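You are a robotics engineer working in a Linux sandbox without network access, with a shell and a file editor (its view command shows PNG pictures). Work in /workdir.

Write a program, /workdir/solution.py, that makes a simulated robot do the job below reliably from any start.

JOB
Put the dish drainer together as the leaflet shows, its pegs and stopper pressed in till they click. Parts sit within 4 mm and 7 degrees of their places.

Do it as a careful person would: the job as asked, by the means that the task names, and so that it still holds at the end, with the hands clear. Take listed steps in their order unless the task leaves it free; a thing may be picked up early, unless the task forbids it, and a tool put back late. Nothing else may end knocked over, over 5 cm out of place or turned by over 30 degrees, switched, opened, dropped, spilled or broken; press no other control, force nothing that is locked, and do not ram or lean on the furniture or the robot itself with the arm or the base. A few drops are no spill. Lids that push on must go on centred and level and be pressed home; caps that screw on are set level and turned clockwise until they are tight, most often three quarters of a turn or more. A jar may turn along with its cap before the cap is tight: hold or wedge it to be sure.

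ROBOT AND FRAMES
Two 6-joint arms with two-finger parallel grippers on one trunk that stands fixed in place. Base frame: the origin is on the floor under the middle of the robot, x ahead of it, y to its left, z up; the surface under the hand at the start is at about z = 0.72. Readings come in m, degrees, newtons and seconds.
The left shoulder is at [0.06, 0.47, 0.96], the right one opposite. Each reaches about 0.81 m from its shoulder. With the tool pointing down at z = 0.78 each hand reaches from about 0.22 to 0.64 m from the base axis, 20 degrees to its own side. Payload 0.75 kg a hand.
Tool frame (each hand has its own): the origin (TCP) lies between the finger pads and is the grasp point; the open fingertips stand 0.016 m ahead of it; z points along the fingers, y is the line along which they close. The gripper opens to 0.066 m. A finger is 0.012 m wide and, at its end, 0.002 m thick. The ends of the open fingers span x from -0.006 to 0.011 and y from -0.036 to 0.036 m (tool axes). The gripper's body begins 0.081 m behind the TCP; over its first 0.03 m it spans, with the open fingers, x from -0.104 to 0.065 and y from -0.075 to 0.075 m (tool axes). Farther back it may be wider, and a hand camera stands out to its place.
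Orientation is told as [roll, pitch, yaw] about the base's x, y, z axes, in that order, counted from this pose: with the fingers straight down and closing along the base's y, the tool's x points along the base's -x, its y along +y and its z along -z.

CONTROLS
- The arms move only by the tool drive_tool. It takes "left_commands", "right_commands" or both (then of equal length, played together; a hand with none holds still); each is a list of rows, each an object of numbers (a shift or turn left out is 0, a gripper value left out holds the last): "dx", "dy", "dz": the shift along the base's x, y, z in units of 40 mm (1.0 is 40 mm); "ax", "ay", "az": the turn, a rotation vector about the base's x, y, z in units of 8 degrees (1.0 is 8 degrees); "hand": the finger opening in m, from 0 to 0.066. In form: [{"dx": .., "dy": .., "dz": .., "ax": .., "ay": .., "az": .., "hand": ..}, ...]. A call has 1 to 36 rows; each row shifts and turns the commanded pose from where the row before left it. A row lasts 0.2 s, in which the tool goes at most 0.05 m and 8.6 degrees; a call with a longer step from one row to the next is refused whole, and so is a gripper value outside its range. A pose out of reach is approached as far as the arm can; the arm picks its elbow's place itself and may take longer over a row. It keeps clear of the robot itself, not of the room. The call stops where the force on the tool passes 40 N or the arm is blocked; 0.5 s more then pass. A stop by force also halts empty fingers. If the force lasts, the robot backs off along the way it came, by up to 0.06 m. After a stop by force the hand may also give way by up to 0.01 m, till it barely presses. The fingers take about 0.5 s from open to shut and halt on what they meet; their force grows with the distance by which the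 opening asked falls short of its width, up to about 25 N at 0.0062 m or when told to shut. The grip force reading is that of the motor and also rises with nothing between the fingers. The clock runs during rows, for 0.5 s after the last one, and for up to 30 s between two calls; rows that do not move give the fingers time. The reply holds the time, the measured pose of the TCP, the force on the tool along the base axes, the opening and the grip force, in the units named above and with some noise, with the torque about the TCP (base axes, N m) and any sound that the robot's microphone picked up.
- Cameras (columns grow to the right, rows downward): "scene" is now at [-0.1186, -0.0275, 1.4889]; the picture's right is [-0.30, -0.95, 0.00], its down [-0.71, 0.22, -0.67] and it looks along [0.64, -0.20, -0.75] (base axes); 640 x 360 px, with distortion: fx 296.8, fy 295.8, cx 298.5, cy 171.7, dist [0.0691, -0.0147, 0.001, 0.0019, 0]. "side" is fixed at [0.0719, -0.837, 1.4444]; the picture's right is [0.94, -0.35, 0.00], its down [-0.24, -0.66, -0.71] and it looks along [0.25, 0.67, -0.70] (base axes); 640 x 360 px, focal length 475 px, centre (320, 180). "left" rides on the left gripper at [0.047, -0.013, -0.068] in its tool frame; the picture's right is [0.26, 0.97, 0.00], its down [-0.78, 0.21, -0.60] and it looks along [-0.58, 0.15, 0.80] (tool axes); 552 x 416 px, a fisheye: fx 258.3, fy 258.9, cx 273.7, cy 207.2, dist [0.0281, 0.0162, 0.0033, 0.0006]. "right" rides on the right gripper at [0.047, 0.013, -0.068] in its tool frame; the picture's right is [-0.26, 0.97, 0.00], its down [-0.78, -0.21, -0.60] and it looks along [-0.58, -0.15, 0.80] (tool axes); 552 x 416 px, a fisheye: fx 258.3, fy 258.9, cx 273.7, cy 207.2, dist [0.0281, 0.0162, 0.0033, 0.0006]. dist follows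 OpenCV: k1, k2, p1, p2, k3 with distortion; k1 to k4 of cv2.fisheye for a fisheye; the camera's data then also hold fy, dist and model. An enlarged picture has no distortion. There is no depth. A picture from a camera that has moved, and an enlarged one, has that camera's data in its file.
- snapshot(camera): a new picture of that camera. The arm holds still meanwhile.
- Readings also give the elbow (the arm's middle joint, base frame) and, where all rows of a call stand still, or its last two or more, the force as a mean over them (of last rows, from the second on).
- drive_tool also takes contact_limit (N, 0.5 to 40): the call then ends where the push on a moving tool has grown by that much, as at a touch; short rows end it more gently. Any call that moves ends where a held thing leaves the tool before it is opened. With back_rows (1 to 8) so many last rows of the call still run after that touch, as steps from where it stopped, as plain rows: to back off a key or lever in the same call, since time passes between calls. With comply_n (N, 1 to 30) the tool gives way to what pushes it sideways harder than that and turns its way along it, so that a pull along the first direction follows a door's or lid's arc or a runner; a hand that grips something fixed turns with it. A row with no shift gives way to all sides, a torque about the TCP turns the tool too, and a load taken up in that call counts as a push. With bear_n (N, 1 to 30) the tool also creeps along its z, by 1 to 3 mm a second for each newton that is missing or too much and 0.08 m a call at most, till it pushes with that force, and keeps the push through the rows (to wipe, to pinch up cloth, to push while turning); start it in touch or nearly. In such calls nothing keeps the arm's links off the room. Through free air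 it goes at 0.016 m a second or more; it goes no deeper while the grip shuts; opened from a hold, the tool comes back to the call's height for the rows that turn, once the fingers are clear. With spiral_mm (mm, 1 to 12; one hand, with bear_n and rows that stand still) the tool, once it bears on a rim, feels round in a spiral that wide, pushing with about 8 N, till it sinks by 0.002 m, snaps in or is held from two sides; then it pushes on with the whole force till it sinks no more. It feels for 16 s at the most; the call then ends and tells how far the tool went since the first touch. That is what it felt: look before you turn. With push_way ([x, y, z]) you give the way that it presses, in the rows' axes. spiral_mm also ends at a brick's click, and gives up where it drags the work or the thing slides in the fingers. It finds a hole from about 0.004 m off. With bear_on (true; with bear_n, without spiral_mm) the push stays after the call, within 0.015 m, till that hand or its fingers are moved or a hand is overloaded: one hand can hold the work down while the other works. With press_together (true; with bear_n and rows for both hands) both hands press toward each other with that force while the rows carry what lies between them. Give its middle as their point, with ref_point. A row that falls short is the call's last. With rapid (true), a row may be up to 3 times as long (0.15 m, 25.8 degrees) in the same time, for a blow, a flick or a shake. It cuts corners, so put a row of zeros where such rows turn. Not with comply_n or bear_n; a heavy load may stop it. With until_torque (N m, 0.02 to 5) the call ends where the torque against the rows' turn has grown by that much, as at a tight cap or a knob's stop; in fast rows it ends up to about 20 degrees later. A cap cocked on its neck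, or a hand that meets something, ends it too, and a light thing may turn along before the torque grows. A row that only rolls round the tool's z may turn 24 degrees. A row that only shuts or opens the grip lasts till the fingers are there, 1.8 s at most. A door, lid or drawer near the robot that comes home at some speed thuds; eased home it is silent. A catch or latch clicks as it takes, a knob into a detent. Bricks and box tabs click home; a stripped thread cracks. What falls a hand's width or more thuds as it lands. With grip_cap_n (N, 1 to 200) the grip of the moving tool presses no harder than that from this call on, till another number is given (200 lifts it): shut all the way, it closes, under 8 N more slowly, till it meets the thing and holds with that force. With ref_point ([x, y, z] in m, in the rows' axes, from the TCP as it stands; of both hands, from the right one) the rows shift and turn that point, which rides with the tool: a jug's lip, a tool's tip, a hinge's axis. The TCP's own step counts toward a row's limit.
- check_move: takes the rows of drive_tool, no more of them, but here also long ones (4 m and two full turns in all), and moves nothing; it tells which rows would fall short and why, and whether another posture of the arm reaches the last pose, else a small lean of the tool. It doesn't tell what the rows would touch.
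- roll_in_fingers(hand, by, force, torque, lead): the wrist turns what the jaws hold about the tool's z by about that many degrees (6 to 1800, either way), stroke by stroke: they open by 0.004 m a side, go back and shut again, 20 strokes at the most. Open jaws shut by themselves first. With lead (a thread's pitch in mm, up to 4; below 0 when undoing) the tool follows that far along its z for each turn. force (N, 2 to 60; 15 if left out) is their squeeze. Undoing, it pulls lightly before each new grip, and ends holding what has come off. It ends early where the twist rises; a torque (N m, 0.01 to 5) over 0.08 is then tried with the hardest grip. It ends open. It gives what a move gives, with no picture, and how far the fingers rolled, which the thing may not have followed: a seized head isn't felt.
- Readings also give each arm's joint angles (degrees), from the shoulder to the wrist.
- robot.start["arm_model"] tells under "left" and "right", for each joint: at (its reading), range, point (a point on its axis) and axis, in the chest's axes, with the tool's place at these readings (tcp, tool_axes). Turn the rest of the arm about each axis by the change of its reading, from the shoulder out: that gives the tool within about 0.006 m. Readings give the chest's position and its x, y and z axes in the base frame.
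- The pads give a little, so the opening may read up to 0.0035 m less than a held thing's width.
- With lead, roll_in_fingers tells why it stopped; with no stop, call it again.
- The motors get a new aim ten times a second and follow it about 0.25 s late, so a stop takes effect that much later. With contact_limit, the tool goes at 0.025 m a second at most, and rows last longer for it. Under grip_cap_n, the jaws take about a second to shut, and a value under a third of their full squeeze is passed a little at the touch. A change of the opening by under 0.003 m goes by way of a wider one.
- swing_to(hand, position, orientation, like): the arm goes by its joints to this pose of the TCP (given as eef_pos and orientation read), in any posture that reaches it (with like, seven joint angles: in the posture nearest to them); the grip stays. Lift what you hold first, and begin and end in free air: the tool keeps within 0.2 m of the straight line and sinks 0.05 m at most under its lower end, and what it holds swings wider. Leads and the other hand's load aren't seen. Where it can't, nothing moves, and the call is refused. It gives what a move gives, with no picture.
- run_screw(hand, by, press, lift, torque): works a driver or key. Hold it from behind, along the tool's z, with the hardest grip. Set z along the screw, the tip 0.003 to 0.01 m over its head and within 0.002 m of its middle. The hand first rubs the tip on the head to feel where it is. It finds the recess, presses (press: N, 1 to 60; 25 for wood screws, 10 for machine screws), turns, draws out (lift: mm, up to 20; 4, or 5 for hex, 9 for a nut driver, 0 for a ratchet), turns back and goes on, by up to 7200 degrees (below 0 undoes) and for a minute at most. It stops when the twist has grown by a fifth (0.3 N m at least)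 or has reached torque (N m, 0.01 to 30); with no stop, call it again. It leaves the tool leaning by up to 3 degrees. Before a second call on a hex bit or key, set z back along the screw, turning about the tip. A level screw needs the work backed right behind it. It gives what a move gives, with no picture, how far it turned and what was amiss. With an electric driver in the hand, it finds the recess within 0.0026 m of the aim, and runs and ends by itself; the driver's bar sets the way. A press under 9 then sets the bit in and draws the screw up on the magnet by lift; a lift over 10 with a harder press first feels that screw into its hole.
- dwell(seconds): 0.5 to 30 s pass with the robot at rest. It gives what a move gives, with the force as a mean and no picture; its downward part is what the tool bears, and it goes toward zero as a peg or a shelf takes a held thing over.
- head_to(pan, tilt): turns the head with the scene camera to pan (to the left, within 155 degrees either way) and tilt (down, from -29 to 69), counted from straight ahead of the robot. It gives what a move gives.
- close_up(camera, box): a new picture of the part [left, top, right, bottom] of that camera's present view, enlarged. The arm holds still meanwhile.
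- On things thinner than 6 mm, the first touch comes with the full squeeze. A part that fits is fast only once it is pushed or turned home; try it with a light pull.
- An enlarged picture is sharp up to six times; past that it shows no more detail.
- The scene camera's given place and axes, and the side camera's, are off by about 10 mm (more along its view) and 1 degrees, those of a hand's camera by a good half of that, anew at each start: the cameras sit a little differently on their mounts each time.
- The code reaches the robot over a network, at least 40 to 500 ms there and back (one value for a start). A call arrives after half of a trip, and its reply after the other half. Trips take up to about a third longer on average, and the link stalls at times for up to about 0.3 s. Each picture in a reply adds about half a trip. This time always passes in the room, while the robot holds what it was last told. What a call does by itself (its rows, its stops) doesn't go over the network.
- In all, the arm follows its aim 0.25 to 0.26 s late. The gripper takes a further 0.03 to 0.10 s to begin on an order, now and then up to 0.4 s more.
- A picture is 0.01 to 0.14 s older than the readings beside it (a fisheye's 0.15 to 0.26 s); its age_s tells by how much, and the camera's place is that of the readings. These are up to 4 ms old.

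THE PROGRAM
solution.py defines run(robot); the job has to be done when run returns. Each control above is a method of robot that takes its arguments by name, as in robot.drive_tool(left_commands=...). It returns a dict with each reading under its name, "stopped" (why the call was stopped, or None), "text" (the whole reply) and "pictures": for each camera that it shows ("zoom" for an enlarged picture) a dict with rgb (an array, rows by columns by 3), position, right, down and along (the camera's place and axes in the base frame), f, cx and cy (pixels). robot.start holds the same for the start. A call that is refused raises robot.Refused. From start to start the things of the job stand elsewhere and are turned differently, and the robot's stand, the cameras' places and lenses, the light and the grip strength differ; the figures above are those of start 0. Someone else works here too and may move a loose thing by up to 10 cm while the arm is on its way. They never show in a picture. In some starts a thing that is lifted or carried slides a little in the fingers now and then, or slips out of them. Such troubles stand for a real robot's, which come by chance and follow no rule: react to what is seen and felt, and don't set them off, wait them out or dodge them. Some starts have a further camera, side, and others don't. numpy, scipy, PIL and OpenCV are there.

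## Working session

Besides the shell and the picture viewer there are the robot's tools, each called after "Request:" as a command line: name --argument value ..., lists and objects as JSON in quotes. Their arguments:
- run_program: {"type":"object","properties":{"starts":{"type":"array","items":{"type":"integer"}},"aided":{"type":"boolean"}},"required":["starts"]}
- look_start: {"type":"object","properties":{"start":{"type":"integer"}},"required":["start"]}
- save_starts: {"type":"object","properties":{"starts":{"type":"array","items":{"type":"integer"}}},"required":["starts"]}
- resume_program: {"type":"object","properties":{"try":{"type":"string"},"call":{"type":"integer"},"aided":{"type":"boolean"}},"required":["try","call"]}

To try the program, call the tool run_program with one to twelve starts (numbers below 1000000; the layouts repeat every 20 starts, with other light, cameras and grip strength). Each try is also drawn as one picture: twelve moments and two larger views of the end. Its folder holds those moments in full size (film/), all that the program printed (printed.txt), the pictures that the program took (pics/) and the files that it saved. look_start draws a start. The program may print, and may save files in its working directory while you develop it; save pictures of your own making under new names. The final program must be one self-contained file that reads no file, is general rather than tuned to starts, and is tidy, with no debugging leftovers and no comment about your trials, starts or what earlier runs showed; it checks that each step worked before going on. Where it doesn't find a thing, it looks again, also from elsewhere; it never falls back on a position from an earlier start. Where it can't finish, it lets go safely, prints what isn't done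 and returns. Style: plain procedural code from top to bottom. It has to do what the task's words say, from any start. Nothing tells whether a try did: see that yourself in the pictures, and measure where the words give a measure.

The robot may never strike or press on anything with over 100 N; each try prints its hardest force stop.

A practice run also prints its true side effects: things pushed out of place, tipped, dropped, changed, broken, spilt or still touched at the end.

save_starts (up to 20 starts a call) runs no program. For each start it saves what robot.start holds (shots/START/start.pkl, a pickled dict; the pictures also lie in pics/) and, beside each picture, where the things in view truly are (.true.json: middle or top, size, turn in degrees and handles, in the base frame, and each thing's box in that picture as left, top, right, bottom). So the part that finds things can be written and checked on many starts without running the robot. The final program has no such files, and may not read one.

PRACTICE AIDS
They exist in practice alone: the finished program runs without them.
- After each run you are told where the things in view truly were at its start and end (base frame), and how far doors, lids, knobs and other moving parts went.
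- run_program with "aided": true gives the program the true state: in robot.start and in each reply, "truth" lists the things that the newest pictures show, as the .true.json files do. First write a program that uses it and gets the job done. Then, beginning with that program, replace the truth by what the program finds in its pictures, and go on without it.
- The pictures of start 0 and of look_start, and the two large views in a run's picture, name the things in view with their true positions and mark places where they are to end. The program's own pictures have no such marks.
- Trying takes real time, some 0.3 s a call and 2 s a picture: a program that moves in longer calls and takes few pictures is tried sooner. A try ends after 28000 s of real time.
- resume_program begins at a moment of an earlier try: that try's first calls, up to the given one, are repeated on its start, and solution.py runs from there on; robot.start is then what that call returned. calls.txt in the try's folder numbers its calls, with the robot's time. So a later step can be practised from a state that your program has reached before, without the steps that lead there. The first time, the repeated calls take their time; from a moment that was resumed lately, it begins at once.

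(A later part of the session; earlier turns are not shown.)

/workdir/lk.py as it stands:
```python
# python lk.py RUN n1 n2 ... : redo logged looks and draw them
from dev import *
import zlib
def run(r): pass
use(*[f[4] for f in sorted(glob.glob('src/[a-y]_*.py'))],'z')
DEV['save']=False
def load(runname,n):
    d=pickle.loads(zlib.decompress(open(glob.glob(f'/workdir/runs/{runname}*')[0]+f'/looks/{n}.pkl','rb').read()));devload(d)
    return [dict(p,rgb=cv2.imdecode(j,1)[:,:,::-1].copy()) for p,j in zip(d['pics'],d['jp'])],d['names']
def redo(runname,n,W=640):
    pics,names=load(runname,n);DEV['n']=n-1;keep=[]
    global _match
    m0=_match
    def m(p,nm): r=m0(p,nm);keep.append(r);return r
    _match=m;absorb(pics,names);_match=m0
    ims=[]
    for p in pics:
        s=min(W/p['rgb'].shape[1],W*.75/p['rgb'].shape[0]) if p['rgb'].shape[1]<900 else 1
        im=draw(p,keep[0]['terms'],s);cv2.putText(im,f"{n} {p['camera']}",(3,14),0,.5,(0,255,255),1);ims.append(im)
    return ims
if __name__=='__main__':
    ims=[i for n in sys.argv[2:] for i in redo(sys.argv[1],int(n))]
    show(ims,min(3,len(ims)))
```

```bash
cd /workdir && grep -n -v " L[0-9]* " runs/017_start201/out.txt | cut -c1-170 | sed -n '20,170p'
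```

```text
37:[48 155s] INSPECT stopper 1 [-214.09 -353.96   23.75] [ 0.74 -0.6  -0.29]
38:[50 162s] inspected True [-196.65 -370.84   -2.98] [-0.02 -0.03  1.  ]
39:[64 177s] survey 2
40:[64 177s] surveyed; missing [] unsure ['tray']
41:[64 177s] PICK right stopper 1 cost 0.2 [ 0.  0. 19.] z [-0.07 -0.03 -1.  ] at [-196.65 -370.84   -2.98] axis [-0.02 -0.03  1.  ]
44:[70 204s] peck [ 0.29  0.3  -1.22]
46:[72 206s] fingers right 0 -> 14.0
48:[74 210s] held 
49:[74 210s] ===== ('stopper', 0)
50:[74 210s] INSERT right stopper 1 z [-0.09 -0.06 -0.99] q [45. 51. 67.  6. 68. -3.]
52:[79 224s] held [-3.1  1.4 21.3] tilt [0.5 0.1]
53:[80 231s] peck [ 0.1 -0.8  9.3] tilt [0.  0.1]
55:[83 231s] held [ 0.4 -0.7  9.9] tilt [ 0.  -0.2]
56:[84 238s] peck [-0.   0.4  3.1] tilt [0.1 0. ]
58:[87 238s] held [-0.   0.3  3.1] tilt [ 0.4 -0.1]
59:[88 243s] drive_tool HEARD snap STOPPED None
60:[88 243s] push 1.0 [-0.5  0.1 -0.2] tilt [0.1 0. ] [1.0, 1.9, 9.9]
62:[92 245s] held [-0.3 -0.2  0.1] tilt [-0.2 -0.3]
63:[93 249s] fingers right 29 -> 29.1
64:[94 252s] SEATED stopper 1 [0. 0. 0.] tilt [0. 0.] tray [0.2 0.2] -0.1
65:[94 252s] ===== ('rail', 0)
69:[97 252s] PICK left rail 1 cost 0.4 [ 0.   0.  12.5] z [ 0.  0. -1.] at [-166.13  134.78    0.51] axis [-0. -0.  1.]
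72:[104 275s] peck [ 0.71 -1.68  0.58]
74:[106 278s] fingers left 0 -> 23.2
76:[108 281s] held 
77:[108 281s] ===== ('rail', 0)
78:[108 281s] INSERT left rail 1 z [ 0. -0. -1.] q [-50.  53.  63.   0.  66.  44.]
80:[113 296s] held [ 0.9 -0.7 22.2  0.3 -0.7 23.4] tilt [-0.2  0.3]
81:[114 302s] peck [-0.2  1.1 12.7  0.   1.1 12.1] tilt [ 0.3 -0.2]
83:[117 302s] held [ 0.7  0.6 12.9  0.7  0.6 12.6] tilt [ 0.3 -0.1]
84:[118 311s] peck [-0.3  1.3  3.3 -0.4  1.3  2.8] tilt [ 0.  -0.1]
86:[121 311s] held [0.3 0.6 3.1 0.3 0.6 2.9] tilt [ 0.1 -0. ]
87:[122 317s] push 1.0 [-0.2  1.1 -0.3 -0.3  1.1 -0.4] tilt [ 0.1 -0. ] [-0.8, 1.9, 9.3]
88:[123 319s] push 3.0 [-0.2  0.9 -0.3 -0.1  0.9 -0.4] tilt [ 0.1 -0. ] [-2.2, 2.5, 10.7]
90:[127 321s] held [ 0.4  0.5 -0.5  0.4  0.5 -0.3] tilt [0.1 0.1]
91:[128 326s] fingers left 40 -> 40.5
93:[132 330s] SEATED rail 1 [ 0.5  0.5 -0.5  0.4  0.5 -0.4] tilt [-0.5  0. ] tray [0.3 0.1] 0.1
94:[132 330s] ===== ('rail', 1)
97:[134 330s] PICK left rail 2 cost 1.4 [ 0.   15.   14.64] z [-0.02 -0.5  -0.87] at [-165.48 -134.99    0.13] axis [-0. -0.  1.]
100:[140 349s] peck [ 0.44 -0.3   0.51]
102:[142 352s] fingers left 0 -> 23.6
104:[144 355s] held 
105:[144 355s] ===== ('rail', 1)
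106:[144 355s] INSERT left rail 2 z [-0.03 -0.49 -0.87] q [-33.  56.  62. -33.  54.  78.]
108:[150 374s] held [-0.7 -0.1 25.2  1.8 -0.1 22.6] tilt [ 1.4 -0.6]
109:[151 381s] peck [ 0.7 -0.6 12.7  0.9 -0.6 13.1] tilt [-0.1  0.1]
111:[154 381s] held [ 1.3 -1.4 12.9  2.  -1.4 13.4] tilt [0.1 0.1]
112:[155 388s] peck [-0.8 -2.9  7.1 -0.5 -2.9  8.6] tilt [0.2 0.4]
113:[156 392s] peck [-0.6 -4.3  5.8 -1.3 -4.3  7.2] tilt [-0.1  0.4]
115:[159 392s] held [ 0.2 -5.1  5.6  0.5 -5.1  9.1] tilt [-0.4  0.9]
116:[160 399s] peck [-0.3 -1.7  5.5 -0.5 -1.7  6.5] tilt [-0.2  0.2]
117:[161 403s] peck [-0.8 -2.1  3.6 -0.8 -2.1  5. ] tilt [0.4 0.4]
119:[164 403s] held [-0.  -3.5  1.   0.6 -3.4  9.2] tilt [0.2 2.1]
120:[165 410s] peck [-0.7 -2.   4.3 -0.7 -2.   5.6] tilt [0.2 0.4]
122:[168 410s] held [-0.1 -3.8  1.9  0.7 -3.6  9.4] tilt [0.3 1.9]
123:[169 417s] peck [-0.8 -2.   4.8 -0.5 -2.   5.9] tilt [0.2 0.3]
125:[172 417s] held [ 0.  -3.4  2.7  0.7 -3.3  9.4] tilt [0.2 1.7]
126:[173 424s] peck [-0.9  0.3  4.6 -0.1  0.3  5.5] tilt [0.2 0.2]
128:[176 424s] held [ 0.1 -1.   2.8  0.7 -1.   8.9] tilt [0.1 1.6]
129:[177 430s] peck [-0.9 -1.4  3.5  0.  -1.4  5.1] tilt [-0.   0.4]
131:[180 430s] held [ 0.2 -2.7  1.2  0.7 -2.6  9.3] tilt [-0.1  2.1]
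132:[181 437s] peck [-0.7 -0.1  4.7 -0.3 -0.1  5.7] tilt [0.1 0.3]
134:[184 437s] held [ 0.3 -1.7  2.2  0.3 -1.6  9.6] tilt [0.  1.9]
135:[185 444s] peck [-0.4 -1.3  4.4 -0.2 -1.3  5.1] tilt [0.1 0.2]
137:[188 444s] held [ 0.2 -2.5  1.8  0.7 -2.4  9.6] tilt [0.1 2. ]
138:[189 451s] peck [-0.5 -2.1  4.2 -0.8 -2.1  5.4] tilt [0.1 0.3]
140:[192 451s] held [ 0.4 -3.6  1.8 -0.3 -3.4  9.6] tilt [-0.  2.]
141:[193 458s] peck [-0.2 -1.9  4.8 -0.6 -1.9  5.9] tilt [0.  0.3]
143:[196 458s] held [ 0.2 -3.3  2.2  0.8 -3.2  9.9] tilt [0.2 2. ]
144:[196 458s] PRINT Trouble: the rail 2 does not find its way in
145:[196 458s] RECOVER
146:[198 471s] ===== ('rail', 1)
147:[198 471s] INSERT left rail 2 z [-0.02 -0.27 -0.96] q [-37.  60.  49. -15.  65.  63.]
149:[203 480s] held [ 1.3 -0.9 22.4  0.7 -0.9 23.3] tilt [0.6 0.2]
150:[204 486s] peck [-0.4  1.1  9.2 -0.8  1.1  8.7] tilt [ 0.  -0.1]
152:[207 486s] held [ 0.6  0.3  9.4 -0.   0.3  8.8] tilt [-0.1 -0.1]
153:[208 493s] peck [-0.4 -2.5  4.1 -0.3 -2.5  5.9] tilt [-0.1  0.4]
154:[209 497s] peck [-0.4 -2.   4.4 -0.2 -2.   5.5] tilt [0.1 0.3]
156:[212 497s] held [ 0.4 -3.2  1.6  0.6 -3.1  9.6] tilt [0.  2.1]
157:[213 504s] peck [-0.5 -1.5  4.7  0.  -1.4  6.5] tilt [0.1 0.5]
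158:[214 508s] peck [-0.6 -2.3  4.2 -0.5 -2.3  5.8] tilt [0.  0.4]
160:[217 508s] held [ 0.3 -3.5  1.7  0.4 -3.4  9.8] tilt [0.1 2.1]
161:[218 515s] peck [-0.8 -1.8  5.3 -0.1 -1.8  7. ] tilt [0.2 0.5]
162:[219 520s] peck [-0.7 -1.6  3.8  0.  -1.5  5.5] tilt [0.2 0.4]
164:[222 520s] held [ 0.4 -3.3  1.3  0.8 -3.1  9.8] tilt [0.1 2.2]
165:[223 527s] peck [-0.9  0.6  2.7 -0.1  0.6  3.3] tilt [0.4 0.2]
167:[226 527s] held [ 0.3 -0.3  1.7  0.7 -0.2  5.4] tilt [0.4 1. ]
168:[227 532s] push 1.0 [ 0.2  0.5  1.3 -0.1  0.5  1.1] tilt [-0. -0.] [-17.1, 13.2, 5.4]
169:[228 534s] push 3.0 [0.5 0.4 1.4 0.1 0.4 1. ] tilt [-0.  -0.1] [-17.5, 13.1, 11.8]
171:[232 536s] held [ 0.4 -0.3  1.6  0.7 -0.3  1.3] tilt [ 0.  -0.1]
172:[233 540s] fingers left 40 -> 39.9
174:[237 544s] SEATED rail 2 [ 0.1 -0.2  1.3  0.4 -0.2  0.9] tilt [-0.3 -0.1] tray [ 0.5 -0.2] 0.1
175:[237 544s] ===== ('hoop', 0)
177:[238 544s] PICK left hoop 5 cost 0.5 [ 0.  0. 95.] z [-0.34 -0.16 -0.93] at [-83.38 287.66   0.05] axis [-0.   -0.01  1.  ]
181:[244 564s] peck [-0.8   1.11 -0.84]
183:[246 569s] peck [-0.04  0.28  0.7 ]
185:[248 572s] fingers left 0 -> 3.5
187:[250 575s] held 
188:[250 575s] ===== ('hoop', 0)
189:[250 575s] INSERT left hoop 5 z [ 0.17 -0.34 -0.92] q [-49.  53.  51.  -6.  56. -44.]
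191:[256 596s] held [-2.2  1.  38.2 -2.2  0.6 38.9] tilt [-0.4 -0.2]
192:[257 606s] peck [-1.5  1.2 25.2 -1.5  0.7 24.5] tilt [ 0.4 -0.2]
194:[260 606s] held [-1.1  1.4 25.4 -1.1  1.3 24.9] tilt [ 0.3 -0.2]
195:[261 616s] peck [-1.1  0.2 17.7 -1.1 -0.2 17.5] tilt [ 0.1 -0.2]
197:[264 616s] held [-0.6  0.2 17.6 -0.6 -0.2 17.6] tilt [ 0.  -0.1]
198:[265 624s] push 1.0 [-1.1  0.1 11.6 -1.1 -0.2 11.6] tilt [ 0. -0.] [2.4, -3.1, 2.8]
199:[266 627s] push 1.0 [-1.3 -0.2  0.7 -1.3 -0.6  0.8] tilt [-0.1  0. ] [-1.8, 1.7, 6.8]
200:[267 630s] push 3.0 [-1.2 -0.9  0.7 -1.2 -1.2  0.7] tilt [-0.   0.1] [-7.6, 8.2, 7.0]
202:[271 631s] held [ 0.1 -0.2 -0.1  0.1 -0.3  0.5] tilt [-0.3  0.2]
203:[272 638s] fingers left 21 -> 20.6
205:[276 642s] SEATED hoop 5 [-0.4 -0.2 -0.1 -0.4 -0.3  0.3] tilt [-0.2  1.6] tray [ 0.5 -0.2] 0.1
206:[276 642s] ===== ('hoop', 1)
208:[277 642s] PICK left hoop 4 cost 0.3 [ 0.  0. 95.] z [-0.22 -0.17 -0.96] at [-45.29 282.29  -2.29] axis [ 0.05 -0.01  1.  ]
213:[283 665s] peck [-0.01 -0.26  0.69]
215:[285 667s] fingers left 0 -> 3.4
217:[287 674s] held 
218:[287 674s] ===== ('hoop', 1)
219:[287 674s] INSERT left hoop 4 z [ 0.17 -0.17 -0.97] q [-49.  53.  49.   1.  66. -46.]
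221:[291 683s] held [ 2.5 -2.7 41.7  2.4 -4.3 43.1] tilt [-0.8  1.2]
222:[292 690s] peck [-2.8  1.4 25.4 -2.8  1.1 24.4] tilt [ 0.6 -0.1]
224:[295 690s] held [-2.2  1.9 25.9 -2.2  1.9 24.8] tilt [ 0.6 -0.1]
225:[296 697s] peck [-1.2  0.8 18.  -1.2  0.9 17.4] tilt [0.3 0. ]
227:[299 697s] held [-0.8  0.5 18.2 -0.8  0.3 17.8] tilt [0.2 0.6]
228:[300 705s] push 1.0 [-1.1  0.5 11.1 -1.1  0.2 10.6] tilt [0.3 0.1] [-10.8, 13.1, -0.3]
229:[301 708s] push 1.0 [-0.9 -1.5  0.3 -0.9 -2.   0. ] tilt [0.2 0.4] [0.0, -1.7, 7.7]
230:[302 711s] push 3.0 [-1.1 -1.   0.3 -1.1 -0.9 -0.1] tilt [0.2 0.3] [-5.0, 5.4, 8.1]
232:[306 712s] held [ 0.5 -0.7 -0.5  0.5 -0.7  0.3] tilt [-0.5  0.4]
233:[307 720s] fingers left 21 -> 21.5
235:[311 723s] SEATED hoop 4 [-0.1 -0.3 -0.5 -0.1  0.   0.1] tilt [-0.3  1.3] tray [ 0.6 -0.2] 0.1
236:[311 723s] ===== ('hoop', 2)
238:[312 723s] PICK left hoop 3 cost 0.2 [ 0.  0. 95.] z [-0.23  0.   -0.97] at [-45.79 282.03  -2.59] axis [ 0.06 -0.    1.  ]
245:[318 750s] peck [-1.21  0.22  0.23]
248:[320 755s] peck [-0.07  0.55  0.94]
250:[322 759s] peck [ 0.21 -0.37  0.54]
252:[324 762s] fingers left 0 -> 3.6
254:[326 769s] held 
255:[326 769s] ===== ('hoop', 2)
256:[326 769s] INSERT left hoop 3 z [ 0.03 -0.17 -0.98] q [-44.  51.  53.  -6.  71. -39.]
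258:[330 778s] held [ 5.1  0.9 37.   5.   1.4 41.5] tilt [-2.6  0.7]
259:[331 784s] peck [-1.6  1.5 27.7 -1.6  1.  27.2] tilt [0.3 0.1]
261:[334 784s] held [-1.8  1.7 28.  -1.8  1.4 27.4] tilt [0.4 0.2]
262:[335 792s] peck [-1.3 -3.2 23.6 -1.3 -3.3 23.6] tilt [0.  0.6]
263:[336 796s] peck [-0.9 -3.1 23.4 -0.9 -3.2 23.6] tilt [-0.1  0.6]
266:[339 796s] held [ 0.   7.9 24.1  0.   7.6 24.5] tilt [-0.2 -5.7]
267:[340 809s] peck [ 1.5 -4.2 23.6  1.5 -4.2 24. ] tilt [-0.2  1. ]
268:[341 814s] peck [-0.5 -1.3 22.9 -0.5 -1.6 22.8] tilt [0.1 0.5]
271:[344 814s] held [-0.1 13.7 24.  -0.1 13.8 24.1] tilt [-0.1 -8.8]
272:[345 829s] peck [-0.1 -4.1 24.3 -0.1 -4.  24. ] tilt [0.2 1. ]
273:[346 834s] peck [-0.2 -3.4 23.6 -0.2 -3.4 23.9] tilt [-0.1  0.9]
276:[349 834s] held [-0.2  8.8 24.2 -0.2  8.8 24.3] tilt [-0.1 -6. ]
277:[350 846s] peck [-0.5 -2.9 24.3 -0.6 -3.2 24.1] tilt [0.2 1. ]
```

```bash
cd /workdir && grep -n "tray=" runs/017_start201/out.txt | cut -c1-260 | tail -32; grep -n PRINT runs/017_start201/out.txt | tail -30; tail -3 runs/017_start201/out.txt; sed -n '150,255p' src/d_vision.py
```

```text
376:[432 1288s] L155 l:tray=114/305 l:rail1=249/260 l:rail2=62/91 l:hoop3=117/129 s:tray=181/350 s:rail1=225/230 s:rail2=195/215 s:hoop3=137/172 r:tray=65/350 r:rail1=155/177 r:rail2=183/198 r:hoop3=187/241 odd 1.7 l0.0mm/0.00 r0.0mm/0.00 tray:AMISS rail 1:HID
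377:[432 1288s] L156 l:tray=114/305 l:rail1=249/260 l:rail2=62/91 l:hoop3=117/129 s:tray=181/350 s:rail1=225/230 s:rail2=195/215 s:hoop3=137/172 r:tray=64/350 r:rail1=155/177 r:rail2=183/198 r:hoop3=188/241 odd 1.7 l0.0mm/0.00 r0.0mm/0.00 tray:AMISS rail 1:HID
378:[432 1288s] L157 l:tray=114/305 l:rail1=249/260 l:rail2=62/91 l:hoop3=117/129 s:tray=181/350 s:rail1=225/230 s:rail2=196/215 s:hoop3=136/172 r:tray=66/350 r:rail1=156/177 r:rail2=184/198 r:hoop3=188/241 odd 1.7 l0.0mm/0.00 r0.0mm/0.00 tray:AMISS rail 1:HID
379:[432 1288s] L158 l:tray=114/305 l:rail1=249/260 l:rail2=61/91 l:hoop3=117/129 s:tray=181/350 s:rail1=225/230 s:rail2=195/215 s:hoop3=137/172 r:tray=65/350 r:rail1=156/177 r:rail2=183/198 r:hoop3=187/241 odd 1.7 l0.0mm/0.00 r0.0mm/0.00 tray:AMISS rail 1:HID
384:[438 1329s] L159 l:tray=112/303 l:rail1=252/262 l:rail2=58/85 l:hoop3=112/129 s:tray=166/350 s:rail1=220/230 s:rail2=199/215 s:hoop3=133/172 r:tray=58/346 r:rail1=157/176 r:rail2=182/196 r:hoop3=188/240 odd 1.9 l0.0mm/0.00 r0.0mm/0.00 tray:AMISS rail 1:HID
385:[438 1329s] L160 l:tray=112/303 l:rail1=252/262 l:rail2=58/85 l:hoop3=112/129 s:tray=167/350 s:rail1=220/230 s:rail2=199/215 s:hoop3=132/172 r:tray=58/345 r:rail1=156/175 r:rail2=183/197 r:hoop3=187/240 odd 1.9 l0.0mm/0.00 r0.0mm/0.00 tray:AMISS rail 1:HID
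386:[438 1329s] L161 l:tray=112/303 l:rail1=252/262 l:rail2=58/85 l:hoop3=112/129 s:tray=168/350 s:rail1=220/230 s:rail2=199/215 s:hoop3=133/172 r:tray=59/346 r:rail1=157/176 r:rail2=181/196 r:hoop3=188/240 odd 1.9 l0.0mm/0.00 r0.0mm/0.00 tray:AMISS rail 1:HID
387:[438 1329s] L162 l:tray=112/303 l:rail1=252/262 l:rail2=58/85 l:hoop3=112/129 s:tray=168/350 s:rail1=220/230 s:rail2=199/215 s:hoop3=133/172 r:tray=59/346 r:rail1=157/176 r:rail2=181/196 r:hoop3=186/240 odd 1.9 l0.0mm/0.00 r0.0mm/0.00 tray:AMISS rail 1:HID
392:[444 1370s] L163 l:tray=117/303 l:rail1=251/262 l:rail2=77/108 l:hoop3=116/129 s:tray=178/350 s:rail1=227/231 s:rail2=199/218 s:hoop3=136/173 r:tray=73/350 r:rail1=158/182 r:rail2=183/198 r:hoop3=189/240 odd 1.8 l0.0mm/0.01 r0.0mm/0.00 tray:AMISS rail 1:HI
393:[444 1370s] L164 l:tray=117/303 l:rail1=251/262 l:rail2=77/108 l:hoop3=116/129 s:tray=178/350 s:rail1=227/231 s:rail2=199/218 s:hoop3=136/173 r:tray=73/350 r:rail1=158/182 r:rail2=183/198 r:hoop3=189/240 odd 1.8 l0.0mm/0.00 r0.0mm/0.00 tray:AMISS rail 1:HI
394:[444 1370s] L165 l:tray=117/303 l:rail1=251/262 l:rail2=77/108 l:hoop3=116/129 s:tray=178/350 s:rail1=227/231 s:rail2=199/218 s:hoop3=136/173 r:tray=72/350 r:rail1=158/182 r:rail2=183/198 r:hoop3=189/240 odd 1.8 l0.0mm/0.00 r0.0mm/0.00 tray:AMISS rail 1:HI
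395:[444 1370s] L166 l:tray=117/303 l:rail1=251/262 l:rail2=77/108 l:hoop3=115/129 s:tray=179/350 s:rail1=227/231 s:rail2=199/218 s:hoop3=136/173 r:tray=72/350 r:rail1=158/182 r:rail2=183/198 r:hoop3=189/240 odd 1.8 l0.0mm/0.00 r0.0mm/0.00 tray:AMISS rail 1:HI
400:[450 1408s] L167 l:tray=117/305 l:rail1=252/263 l:rail2=56/91 l:hoop3=120/129 s:tray=178/350 s:rail1=225/230 s:rail2=197/215 s:hoop3=138/172 r:tray=65/347 r:rail1=161/178 r:rail2=180/195 r:hoop3=182/237 odd 1.8 l0.0mm/0.00 r0.0mm/0.00 tray:AMISS rail 1:HID
401:[450 1408s] L168 l:tray=117/305 l:rail1=252/263 l:rail2=56/91 l:hoop3=121/129 s:tray=178/350 s:rail1=225/230 s:rail2=197/215 s:hoop3=138/172 r:tray=65/347 r:rail1=161/178 r:rail2=180/195 r:hoop3=182/237 odd 1.8 l0.0mm/0.00 r0.0mm/0.00 tray:AMISS rail 1:HID
402:[450 1408s] L169 l:tray=117/305 l:rail1=252/263 l:rail2=56/91 l:hoop3=121/129 s:tray=178/350 s:rail1=225/230 s:rail2=197/215 s:hoop3=138/172 r:tray=65/348 r:rail1=161/178 r:rail2=180/195 r:hoop3=182/237 odd 1.8 l0.0mm/0.00 r0.0mm/0.00 tray:AMISS rail 1:HID
403:[450 1408s] L170 l:tray=117/305 l:rail1=251/263 l:rail2=56/91 l:hoop3=120/129 s:tray=178/350 s:rail1=225/230 s:rail2=197/215 s:hoop3=138/172 r:tray=65/348 r:rail1=161/178 r:rail2=180/195 r:hoop3=182/237 odd 1.8 l0.0mm/0.00 r0.0mm/0.00 tray:AMISS rail 1:HID
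408:[456 1446s] L171 l:tray=110/301 l:rail1=251/262 l:rail2=68/103 l:hoop3=117/129 s:tray=178/350 s:rail1=226/230 s:rail2=199/217 s:hoop3=143/174 r:tray=60/343 r:rail1=157/175 r:rail2=180/196 r:hoop3=168/239 odd 1.8 l0.0mm/0.00 r0.0mm/0.00 tray:AMISS rail 1:HI
409:[456 1446s] L172 l:tray=110/303 l:rail1=250/261 l:rail2=68/102 l:hoop3=116/129 s:tray=173/350 s:rail1=226/230 s:rail2=200/218 s:hoop3=139/173 r:tray=54/343 r:rail1=157/176 r:rail2=180/196 r:hoop3=178/239 odd 1.9 l0.0mm/0.00 r0.0mm/0.00 tray:AMISS rail 1:HI
410:[456 1446s] L173 l:tray=110/304 l:rail1=246/258 l:rail2=69/103 l:hoop3=58/130 s:tray=181/350 s:rail1=224/230 s:rail2=200/218 s:hoop3=141/175 r:tray=52/344 r:rail1=159/176 r:rail2=180/196 r:hoop3=190/238 odd 1.6 l0.0mm/0.00 r0.0mm/0.00 tray:AMISS rail 1:HID
411:[456 1446s] L174 l:tray=110/301 l:rail1=250/261 l:rail2=67/102 l:hoop3=116/129 s:tray=173/350 s:rail1=226/230 s:rail2=200/218 s:hoop3=139/173 r:tray=57/343 r:rail1=157/176 r:rail2=180/196 r:hoop3=181/239 odd 1.9 l0.0mm/0.00 r0.0mm/0.00 tray:AMISS rail 1:HI
416:[462 1488s] L175 l:tray=113/306 l:rail1=256/261 l:rail2=70/99 l:hoop3=115/129 s:tray=179/350 s:rail1=225/230 s:rail2=197/217 s:hoop3=139/172 r:tray=63/349 r:rail1=153/175 r:rail2=180/196 r:hoop3=186/241 odd 1.9 l0.0mm/0.00 r0.0mm/0.01 tray:AMISS rail 1:HID
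417:[462 1488s] L176 l:tray=113/306 l:rail1=256/261 l:rail2=70/99 l:hoop3=115/129 s:tray=179/350 s:rail1=225/230 s:rail2=197/217 s:hoop3=139/172 r:tray=64/349 r:rail1=153/175 r:rail2=180/196 r:hoop3=186/241 odd 1.9 l0.0mm/0.00 r0.0mm/0.00 tray:AMISS rail 1:HID
418:[462 1488s] L177 l:tray=113/306 l:rail1=256/261 l:rail2=70/99 l:hoop3=115/129 s:tray=179/350 s:rail1=225/230 s:rail2=197/217 s:hoop3=139/172 r:tray=63/349 r:rail1=153/175 r:rail2=180/196 r:hoop3=186/241 odd 1.9 l0.0mm/0.00 r0.0mm/0.00 tray:AMISS rail 1:HID
419:[462 1488s] L178 l:tray=113/306 l:rail1=256/261 l:rail2=70/99 l:hoop3=115/129 s:tray=179/350 s:rail1=225/230 s:rail2=198/217 s:hoop3=139/172 r:tray=61/349 r:rail1=153/175 r:rail2=180/196 r:hoop3=186/241 odd 1.9 l0.0mm/0.00 r0.0mm/0.00 tray:AMISS rail 1:HID
424:[468 1530s] L179 l:tray=116/303 l:rail1=252/264 l:rail2=64/97 l:hoop3=117/129 s:tray=175/350 s:rail1=226/231 s:rail2=199/218 s:hoop3=133/172 r:tray=57/347 r:rail1=159/177 r:rail2=180/197 r:hoop3=192/241 odd 1.7 l0.0mm/0.00 r0.0mm/0.00 tray:AMISS rail 1:HID
425:[468 1530s] L180 l:tray=116/303 l:rail1=252/264 l:rail2=64/98 l:hoop3=118/129 s:tray=175/350 s:rail1=226/231 s:rail2=198/218 s:hoop3=134/173 r:tray=57/347 r:rail1=159/177 r:rail2=181/197 r:hoop3=192/241 odd 1.7 l0.0mm/0.00 r0.0mm/0.00 tray:AMISS rail 1:HID
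426:[468 1530s] L181 l:tray=116/303 l:rail1=252/264 l:rail2=64/97 l:hoop3=117/129 s:tray=175/350 s:rail1=226/231 s:rail2=199/218 s:hoop3=134/173 r:tray=59/347 r:rail1=159/177 r:rail2=183/197 r:hoop3=191/241 odd 1.7 l0.0mm/0.00 r0.0mm/0.00 tray:AMISS rail 1:HID
427:[468 1530s] L182 l:tray=116/303 l:rail1=252/264 l:rail2=64/97 l:hoop3=116/129 s:tray=175/350 s:rail1=226/231 s:rail2=199/218 s:hoop3=133/172 r:tray=58/347 r:rail1=159/177 r:rail2=180/197 r:hoop3=192/241 odd 1.7 l0.0mm/0.00 r0.0mm/0.00 tray:AMISS rail 1:HID
432:[474 1571s] L183 l:tray=111/303 l:rail1=248/261 l:rail2=64/99 l:hoop3=117/129 s:tray=176/350 s:rail1=226/231 s:rail2=200/218 s:hoop3=133/173 r:tray=56/349 r:rail1=158/177 r:rail2=182/198 r:hoop3=197/241 odd 1.8 l0.0mm/0.00 r0.0mm/0.00 tray:AMISS rail 1:HID
433:[474 1571s] L184 l:tray=112/303 l:rail1=248/261 l:rail2=65/99 l:hoop3=116/129 s:tray=176/350 s:rail1=226/231 s:rail2=200/218 s:hoop3=133/173 r:tray=57/349 r:rail1=158/177 r:rail2=182/198 r:hoop3=197/241 odd 1.8 l0.0mm/0.00 r0.0mm/0.00 tray:AMISS rail 1:HID
434:[474 1571s] L185 l:tray=112/303 l:rail1=248/261 l:rail2=65/99 l:hoop3=116/129 s:tray=176/350 s:rail1=226/231 s:rail2=200/218 s:hoop3=133/173 r:tray=57/349 r:rail1=158/177 r:rail2=182/198 r:hoop3=196/241 odd 1.8 l0.0mm/0.00 r0.0mm/0.00 tray:AMISS rail 1:HID
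435:[474 1571s] L186 l:tray=112/303 l:rail1=248/261 l:rail2=64/99 l:hoop3=116/129 s:tray=176/350 s:rail1=226/231 s:rail2=200/218 s:hoop3=133/173 r:tray=57/349 r:rail1=158/177 r:rail2=182/198 r:hoop3=197/241 odd 1.8 l0.0mm/0.00 r0.0mm/0.00 tray:AMISS rail 1:HID
144:[196 458s] PRINT Trouble: the rail 2 does not find its way in
292:[365 877s] PRINT Trouble: the tray is not where it was
300:[372 916s] PRINT Trouble: the tray is not where it was
308:[378 952s] PRINT Trouble: the tray is not where it was
316:[384 985s] PRINT Trouble: the tray is not where it was
324:[390 1022s] PRINT Trouble: the tray is not where it was
332:[396 1059s] PRINT Trouble: the tray is not where it was
340:[402 1095s] PRINT Trouble: the tray is not where it was
348:[408 1130s] PRINT Trouble: the tray is not where it was
356:[414 1165s] PRINT Trouble: the tray is not where it was
364:[420 1206s] PRINT Trouble: the tray is not where it was
372:[426 1248s] PRINT Trouble: the tray is not where it was
380:[432 1288s] PRINT Trouble: the tray is not where it was
388:[438 1329s] PRINT Trouble: the tray is not where it was
396:[444 1370s] PRINT Trouble: the tray is not where it was
404:[450 1408s] PRINT Trouble: the tray is not where it was
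412:[456 1446s] PRINT Trouble: the tray is not where it was
420:[462 1488s] PRINT Trouble: the tray is not where it was
428:[468 1530s] PRINT Trouble: the tray is not where it was
436:[474 1571s] PRINT Trouble: the tray is not where it was
438:[477 1608s] PRINT Not done: hoop 3, hoop 4, hoop 5, hoop 6, peg 2, peg 3, peg 1, cup 1, divider 1
439:[477 1608s] PRINT cpu 556
[474 1571s] RECOVER
[477 1608s] PRINT Not done: hoop 3, hoop 4, hoop 5, hoop 6, peg 2, peg 3, peg 1, cup 1, divider 1
[477 1608s] PRINT cpu 556
    """Edge strength of one kind for twelve directions of the normal, in a smaller picture."""
    key = 'maps', kind, shrink
    if key not in pic:
        fine = max(1, shrink // 2)
        total, teal, yellow = hues(cv2.resize(smoothed(pic), None, fx=1 / fine, fy=1 / fine, interpolation=cv2.INTER_AREA))
        height, width = (np.array(total.shape) + 1) // 2
        cell = np.add.outer(np.arange(total.shape[0]) // 2 * width, np.arange(total.shape[1]) // 2)
        maps = np.zeros((12, height, width), np.float32)
        layers = {LIGHT: [np.log(total)], TEAL: [teal * .4], WOOD: [yellow], GREY: [-yellow], PLAIN: [np.log(total), yellow]}
        if kind == SPOT:
            maps[:] = cv2.resize(dark_dots(pic, shrink), (int(width), int(height)), interpolation=cv2.INTER_AREA)
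        for layer in layers.get(kind, []):
            size, heading = cv2.cartToPolar(cv2.Sobel(layer, -1, 1, 0) / 8, cv2.Sobel(layer, -1, 0, 1) / 8)
            edge = size > .003
            index = (heading[edge] * 6 / np.pi + .5).astype(int) % 12 * (height * width) + cell[edge]
            strength = (size[edge] - .003) / (size[edge] + .02) / 4
            np.maximum(maps, np.bincount(index, strength, maps.size).reshape(maps.shape), out=maps)
        if kind == PLAIN:
            maps = maps + np.roll(maps, 6, 0)
        maps = np.array([cv2.GaussianBlur(maps[k] + .4 * (maps[k - 1] + maps[k - 11]), (0, 0), .7) for k in range(12)])
        pic[key] = (np.sqrt(np.minimum(maps, 1)) * 255).astype(np.uint8)
    return pic[key]


def map_scores(term, steps, shrink):
    """The summed edge strength at a term's samples after each of these steps of the unknowns."""
    direction = np.round(np.arctan2(term['normal'][:, 1], term['normal'][:, 0]) * 6 / np.pi).astype(int) % 12
    steps, score = np.c_[steps, np.ones(len(steps))].astype(np.float32), 0
    for kind in np.unique(term['kind']):
        maps, chosen = edge_maps(term['pic'], kind, shrink), term['kind'] == kind
        start = (term['uv'][chosen] + .5) / shrink - .5 + np.outer(direction[chosen], [0, maps.shape[1]])
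        at = steps @ np.r_[term['J'][:, chosen] / shrink, [start]].reshape(steps.shape[1], -1).astype(np.float32)
        strength = cv2.remap(maps.reshape(-1, maps.shape[2]), at.reshape(len(steps), -1, 2), None, cv2.INTER_LINEAR)
        score = score + strength.sum(1) / 255
    return score


def rough_search(terms, x):
    """A random search round x, from coarse to fine, for the best overall match of edges."""
    slope = np.concatenate([t['slope'] for t in terms])
    strengths, axes = np.linalg.eigh(slope.T @ slope / len(slope))
    pixels = np.sqrt(np.maximum(strengths, 1e-9))
    shrink = int(2 ** np.clip(np.round(np.log2(pixels.max() / 3)), 1, 4))
    crowd = RNG.normal(size=(1500, len(x))) * 1.1 * (pixels > .4 * shrink) @ axes.T
    crowd[0] = 0
    while True:
        for narrow in (1.0, .6, .4):
            score = sum(map_scores(t, crowd, shrink) for t in terms) / len(slope)
            best = crowd[np.argsort(.002 * ((x + crowd) ** 2).sum(1) - score)[:30]]
            step = np.minimum(narrow * shrink * .7 / pixels, .5 * narrow)
            crowd = np.r_[best, np.repeat(best, 10, 0) + RNG.normal(size=(300, len(x))) * step @ axes.T]
        if shrink <= 2:
            return x + best[0]
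        shrink //= 2


def fit(pics, scene, root, wanted, rough=True, start=None):
    """Fits the unknowns of scene(x) -> (camera poses, things) to the pictures.

    root is the square root of their covariance beforehand. Gives x, its new root, and for each
    wanted thing how many of its samples lie on an edge and how many were looked at."""
    z = np.zeros(root.shape[1]) if start is None else np.linalg.lstsq(root, start, rcond=None)[0]
    motions = view_motions(lambda step: scene(root @ (z + step)), len(z), wanted)
    terms = edge_terms(pics, *scene(root @ z), motions, 130) if rough else []
    if terms:
        z = rough_search(terms, z)
    information = np.eye(len(z))
    for radius in (6, 4, 2.5, 2):
        terms = edge_terms(pics, *scene(root @ z), motions, 350)
        if not terms:
            break
        for t in terms:
            t['offset'], t['strength'] = edge_offsets(t, radius * t['noise'] / .45)
        A, offset, strength, noise = (np.concatenate([t[k] for t in terms]) for k in ('slope', 'offset', 'strength', 'noise'))
        step = np.zeros(len(z))
        for width in (2.0, 1.4, 1.0, .7):
            miss = (offset - A @ step) / noise
            weight = .15 * strength ** 2 / noise ** 2 / (1 + (miss / (width * radius)) ** 2) ** 2
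            information = A.T @ (A * weight[:, None]) + np.eye(len(z))
            step = np.linalg.solve(information, A.T @ (weight * offset) - z)
        z = z + step
        for t in terms:
            t['miss'] = t['offset'] - t['slope'] @ step
            t['good'] = (abs(t['miss']) < 2.2 * t['noise']) & (t['strength'] > .25)
    good, seen = (np.array([sum(count(t['good']) for t in terms if t['thing'] == k) for k in wanted])
                  for count in (np.count_nonzero, len))
    return dict(x=root @ z, root=root @ np.linalg.cholesky(np.linalg.inv(information)), odd=np.linalg.norm(z),
                good=good, seen=seen, share=good / np.maximum(seen, 1), terms=terms)


def mosaic(tiles):
    """One wide picture from enlarged pictures of the same camera."""
    f = tiles[0]['f']
    low = np.min([[-t['cx'] * f / t['f'], -t['cy'] * f / t['f']] for t in tiles], 0)
    high = np.max([(np.array(t['rgb'].shape[1::-1]) - [t['cx'], t['cy']]) * f / t['f'] for t in tiles], 0)
    size = tuple(int(v) for v in high - low)
    total, weights = np.zeros((*size[::-1], 3), np.float32), np.zeros((*size[::-1], 1), np.float32)
    for t in tiles:
        s = f / t['f']
        M = np.c_[s * np.eye(2), -low - .5 - s * (np.array([t['cx'], t['cy']]) - .5)]
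        rows, columns = (np.minimum(np.arange(n), np.arange(n)[::-1]) for n in t['rgb'].shape[:2])
        weight = cv2.warpAffine(np.minimum.outer(rows, columns).astype(np.float32), M, size)[..., None]
        total += weight * cv2.warpAffine(np.ascontiguousarray(t['rgb']), M, size, flags=cv2.INTER_CUBIC,
                                         borderMode=cv2.BORDER_REPLICATE)
        weights += weight
    return dict(tiles[0], rgb=(total / (weights + 1e-6)).astype(np.uint8), cx=-low[0], cy=-low[1])
```

```bash
cd /workdir && cat pl.py simstart.py fda.sh; cat fd.py | head -60; ls worlds; cat dev.py
```

```text
from simstart import *
import simstart
def load_world(i):
    if os.path.exists(f'worlds/{i}.pkl'):
        devload(pickle.load(open(f'worlds/{i}.pkl','rb')))
        for h in HANDS: ARMS[h].setdefault('failed',[])
        believe('tray',np.eye(4),pose_spread(0,0))
        th=truthlib.things(i);B=np.add([t['centre'] for t in th if t['name']=='cup divider'][0],[.05,.245,0]);B[2]=.73;VALUES['robot']=pose(-B)
    else: offline(i)
    PARTS['tray']=dict(kind='tray',known=True,seat=None)
def plan_all(i,kinds=None):
    load_world(i);s=f'{i:2d}: ';t0=time.time()
    for seat in SEATS:
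        if kinds and seat[0] not in kinds:
            name=next(n for n,p in PARTS.items() if p['kind']==seat[0] and not p['seat'])
        else:
            try:
                t1=time.time();hand,name,grip,spin=choose_pickup(seat)
                s+=f"{seat[0][:2]}{seat[1]}{hand[0].upper()}{STATE['cost']:.0f}"+(f"({time.time()-t1:.0f}s)" if time.time()-t1>4 else '')+' '
            except Trouble as e:
                name=next(n for n,p in PARTS.items() if p['kind']==seat[0] and not p['seat']);s+=f'{seat[0][:2]}{seat[1]}:NONE '
        VALUES[name]=inv(VALUES['tray'])@seat_pose(seat);PARTS[name]['seat']=seat
        if seat==('rail',0) and VALUES['robot'][0,3]<-.56: VALUES['tray']=pose([-.044,0,0])
    print(s,f'{time.time()-t0:.0f}s',flush=True)
if __name__=='__main__':
    for i in sys.argv[1:]: plan_all(int(i),os.environ.get('K'))
# offline world from truth, for planner tests
from dev import *
def run(r): pass
use(*[f[4] for f in sorted(glob.glob('src/[a-y]_*.py'))],'z')
KIND={'bamboo rail':('rail',12),'plate hoop':('hoop',49),'glass peg':('peg',62),'cup divider':('divider',56),'cutlery cup':('cup',47.5),'drain stopper':('stopper',14.4)}
def offline(i):
    s=pickle.load(open(f'shots/{i}/start.pkl','rb'));th=truthlib.things(i)
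    for d in (VALUES,SLOTS,PARTS,STATE): d.clear()
    FIXTURES.clear();start_beliefs(s);STATE['head']=camera_pose(s['pictures']['scene'])
    B=np.add([t['centre'] for t in th if t['name']=='cup divider'][0],[.05,.245,0]);B[2]=.73
    VALUES['robot']=pose(-B)
    for h in HANDS: ARMS[h]['q']=joints_for(h,rest_pose(h))
    for t in th:
        if t['name'] in KIND:
            k,z=KIND[t['name']];n=f"{k} {sum(p['kind']==k for p in PARTS.values())+1}"
            R=about(2,t['yaw']*DEG+(np.pi/2 if k in('rail','divider','cup') else 0))
            if t['tilt']>20: R=R@about(0,t['tilt']*DEG)
            T=pose(t['centre']-B,R)@pose([0,0,-z*MM]);PARTS[n]=dict(kind=k,known=True,seat=None);believe(n,T,pose_spread(1,1))
            if k in HOLDERS: FIXTURES.append((HOLDERS[k],T))
    return B
(V=$V OMP_NUM_THREADS=1 python fd.py 017_start200 016_start102 016_start103 016_start107 016_start108 016_start109 > o1.txt 2>&1 &  V=$V OMP_NUM_THREADS=1 python fd.py 017_start201 016_start110 016_start112 016_start114 016_start116 016_start119 > o2.txt 2>&1; wait); cat o1.txt o2.txt | grep -v 'tray=' | tr -d "',"| cut -c1-420
# python fd.py runs... : offline detection on first survey; world state saved to worlds/
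from lk import *
import contextlib,io
KIND={'bamboo rail':'rail','plate hoop':'hoop','glass peg':'peg','cup divider':'divider','cutlery cup':'cup','drain stopper':'stopper'}
def overlay(pic,names=None,crop=True):
    cams,b=world();im=np.ascontiguousarray(pic['rgb'][:,:,::-1]).copy();th=list(b.values());uvs=[]
    for k,n in enumerate(b):
        if n in PARTS or n=='tray':
            r=visible_samples(pic,cams[pic['camera']],th,k,150);uv=project(pic,apply(inv(cams[pic['camera']])@th[k][1],r[:,:3]));uvs.append(uv)
            for u in uv: cv2.circle(im,tuple((u*4).round().astype(int).tolist()),4,(0,0,255),-1,cv2.LINE_AA,2)
    uv=np.vstack(uvs);lo=np.maximum(uv.min(0)-60,0).astype(int);hi=(uv.max(0)+60).astype(int)
    return im[lo[1]:hi[1],lo[0]:hi[0]] if crop else im
_tp=tried_pose
def tried_pose(pic,kind,T):
    m,U=_tp(pic,kind,T);DEV['m'].setdefault(kind,[]).append((round(m*100),U)) if m else 0;return m,U
import lk;lk.tried_pose=tried_pose
def detect(r):
    DEV['m']={}
    pics,_=load(r,'s1');pic=pics[0];t0=time.time()
    PARTS.clear();PARTS.update({n:dict(kind=n.split()[0],known=False,sure=False,seat=None) for n in ['tray']+[f'{k} {i+1}' for k,n in KIT.items() for i in range(n)]})
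    believe('tray',np.eye(4),pose_spread(0,0));FIXTURES.clear()
    for h in HANDS: ARMS[h].update(failed=[],unsure=False,grip=None,calibrated=True,aim_known=True)
    with contextlib.redirect_stdout(io.StringIO()):
        ok=find_tray(pic);t1=time.time();find_parts(pic,table_spots(),False)
    f=glob.glob(f'/workdir/runs/{r}*')[0]
    n=int(f.split('start')[1]);th=truthlib.things(n%20);s=''
    B=np.add([t['centre'] for t in th if t['name']=='cup divider'][0],[.05,.245,0]);B[2]=.73
    for n,p in PARTS.items():
        if n=='tray': continue
        if not p['known']: s+=f' MISSING {n}';continue
        c=apply(place(n),SHAPES[p['kind']]['middle'])+B
        t=min((t for t in th if KIND.get(t['name'])==p['kind']),key=lambda t:np.linalg.norm(c-t['centre']));th.remove(t);e=(c-t['centre'])/MM
        if np.linalg.norm(e)>6 or p['kind']=='stopper': s+=f" {n}{e.round(0)} tilt {angle(place(n)[:3,2],EZ)/DEG:.0f}"
    print(r,ok,((VALUES['robot'][:3,3]+B)/MM).round(0),s,f'{t1-t0:.0f}+{time.time()-t1:.0f}s',flush=True)
    th=truthlib.things(int(f.split('start')[1])%20);o=''
    for k,v in DEV['m'].items():
        cs=np.array([t['centre'] for t in th if KIND.get(t['name'])==k])-B;d=np.array([np.linalg.norm(cs-apply(U,SHAPES[k]['middle']),axis=1) for m,U in v]);ms=np.array([m for m,U in v])
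        o+=f" {k} {min(ms[d[:,i]<.009].max(initial=0) for i in range(len(cs)))}/{ms[d.min(1)>.012].max(initial=0)}"
    print('   ',o)
    if 0: print({k:sorted(v)[::-1][:12] for k,v in DEV['m'].items() if k in os.environ['V']})
    if os.environ.get('W'): os.makedirs('worlds',exist_ok=True);pickle.dump(devstate(),open(f'worlds/{int(f.split("start")[1])%20}.pkl','wb'))
    return overlay(pic)
if __name__=='__main__':
    show([detect(r) for r in sys.argv[1:]],2)
0.pkl
1.pkl
10.pkl
12.pkl
14.pkl
16.pkl
19.pkl
2.pkl
3.pkl
7.pkl
8.pkl
9.pkl
import glob,sys,time
import numpy as np
np.set_printoptions(precision=2,suppress=True,linewidth=200)
from ld import *
import truthlib
def use(*names):
    g=sys._getframe(1).f_globals
    for n in names:
        f=glob.glob(f'/workdir/src/{n}_*.py')[0]; exec(compile(open(f).read(),f,'exec'),g)
def draw(pic,terms,s=1):
    im=cv2.resize(np.ascontiguousarray(pic['rgb'][:,:,::-1]),None,fx=s,fy=s,interpolation=cv2.INTER_CUBIC)
    for t in terms:
        if t['pic'] is pic:
            for i,u in enumerate(t['uv']):
                g=t['good'][i] if 'good' in t else True
                if 'miss' in t: u=u+t['normal'][i]*(t['offset'][i]-t['miss'][i])
                cv2.circle(im,tuple(np.round(((u+.5)*s-.5)*4).astype(int).tolist()),3,(0,255,0) if g else (0,0,255),-1,cv2.LINE_AA,2)
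    return im
def show(ims,cols=2,scale=1): mont(ims,cols,'/workdir/pics/a.png',scale)
```

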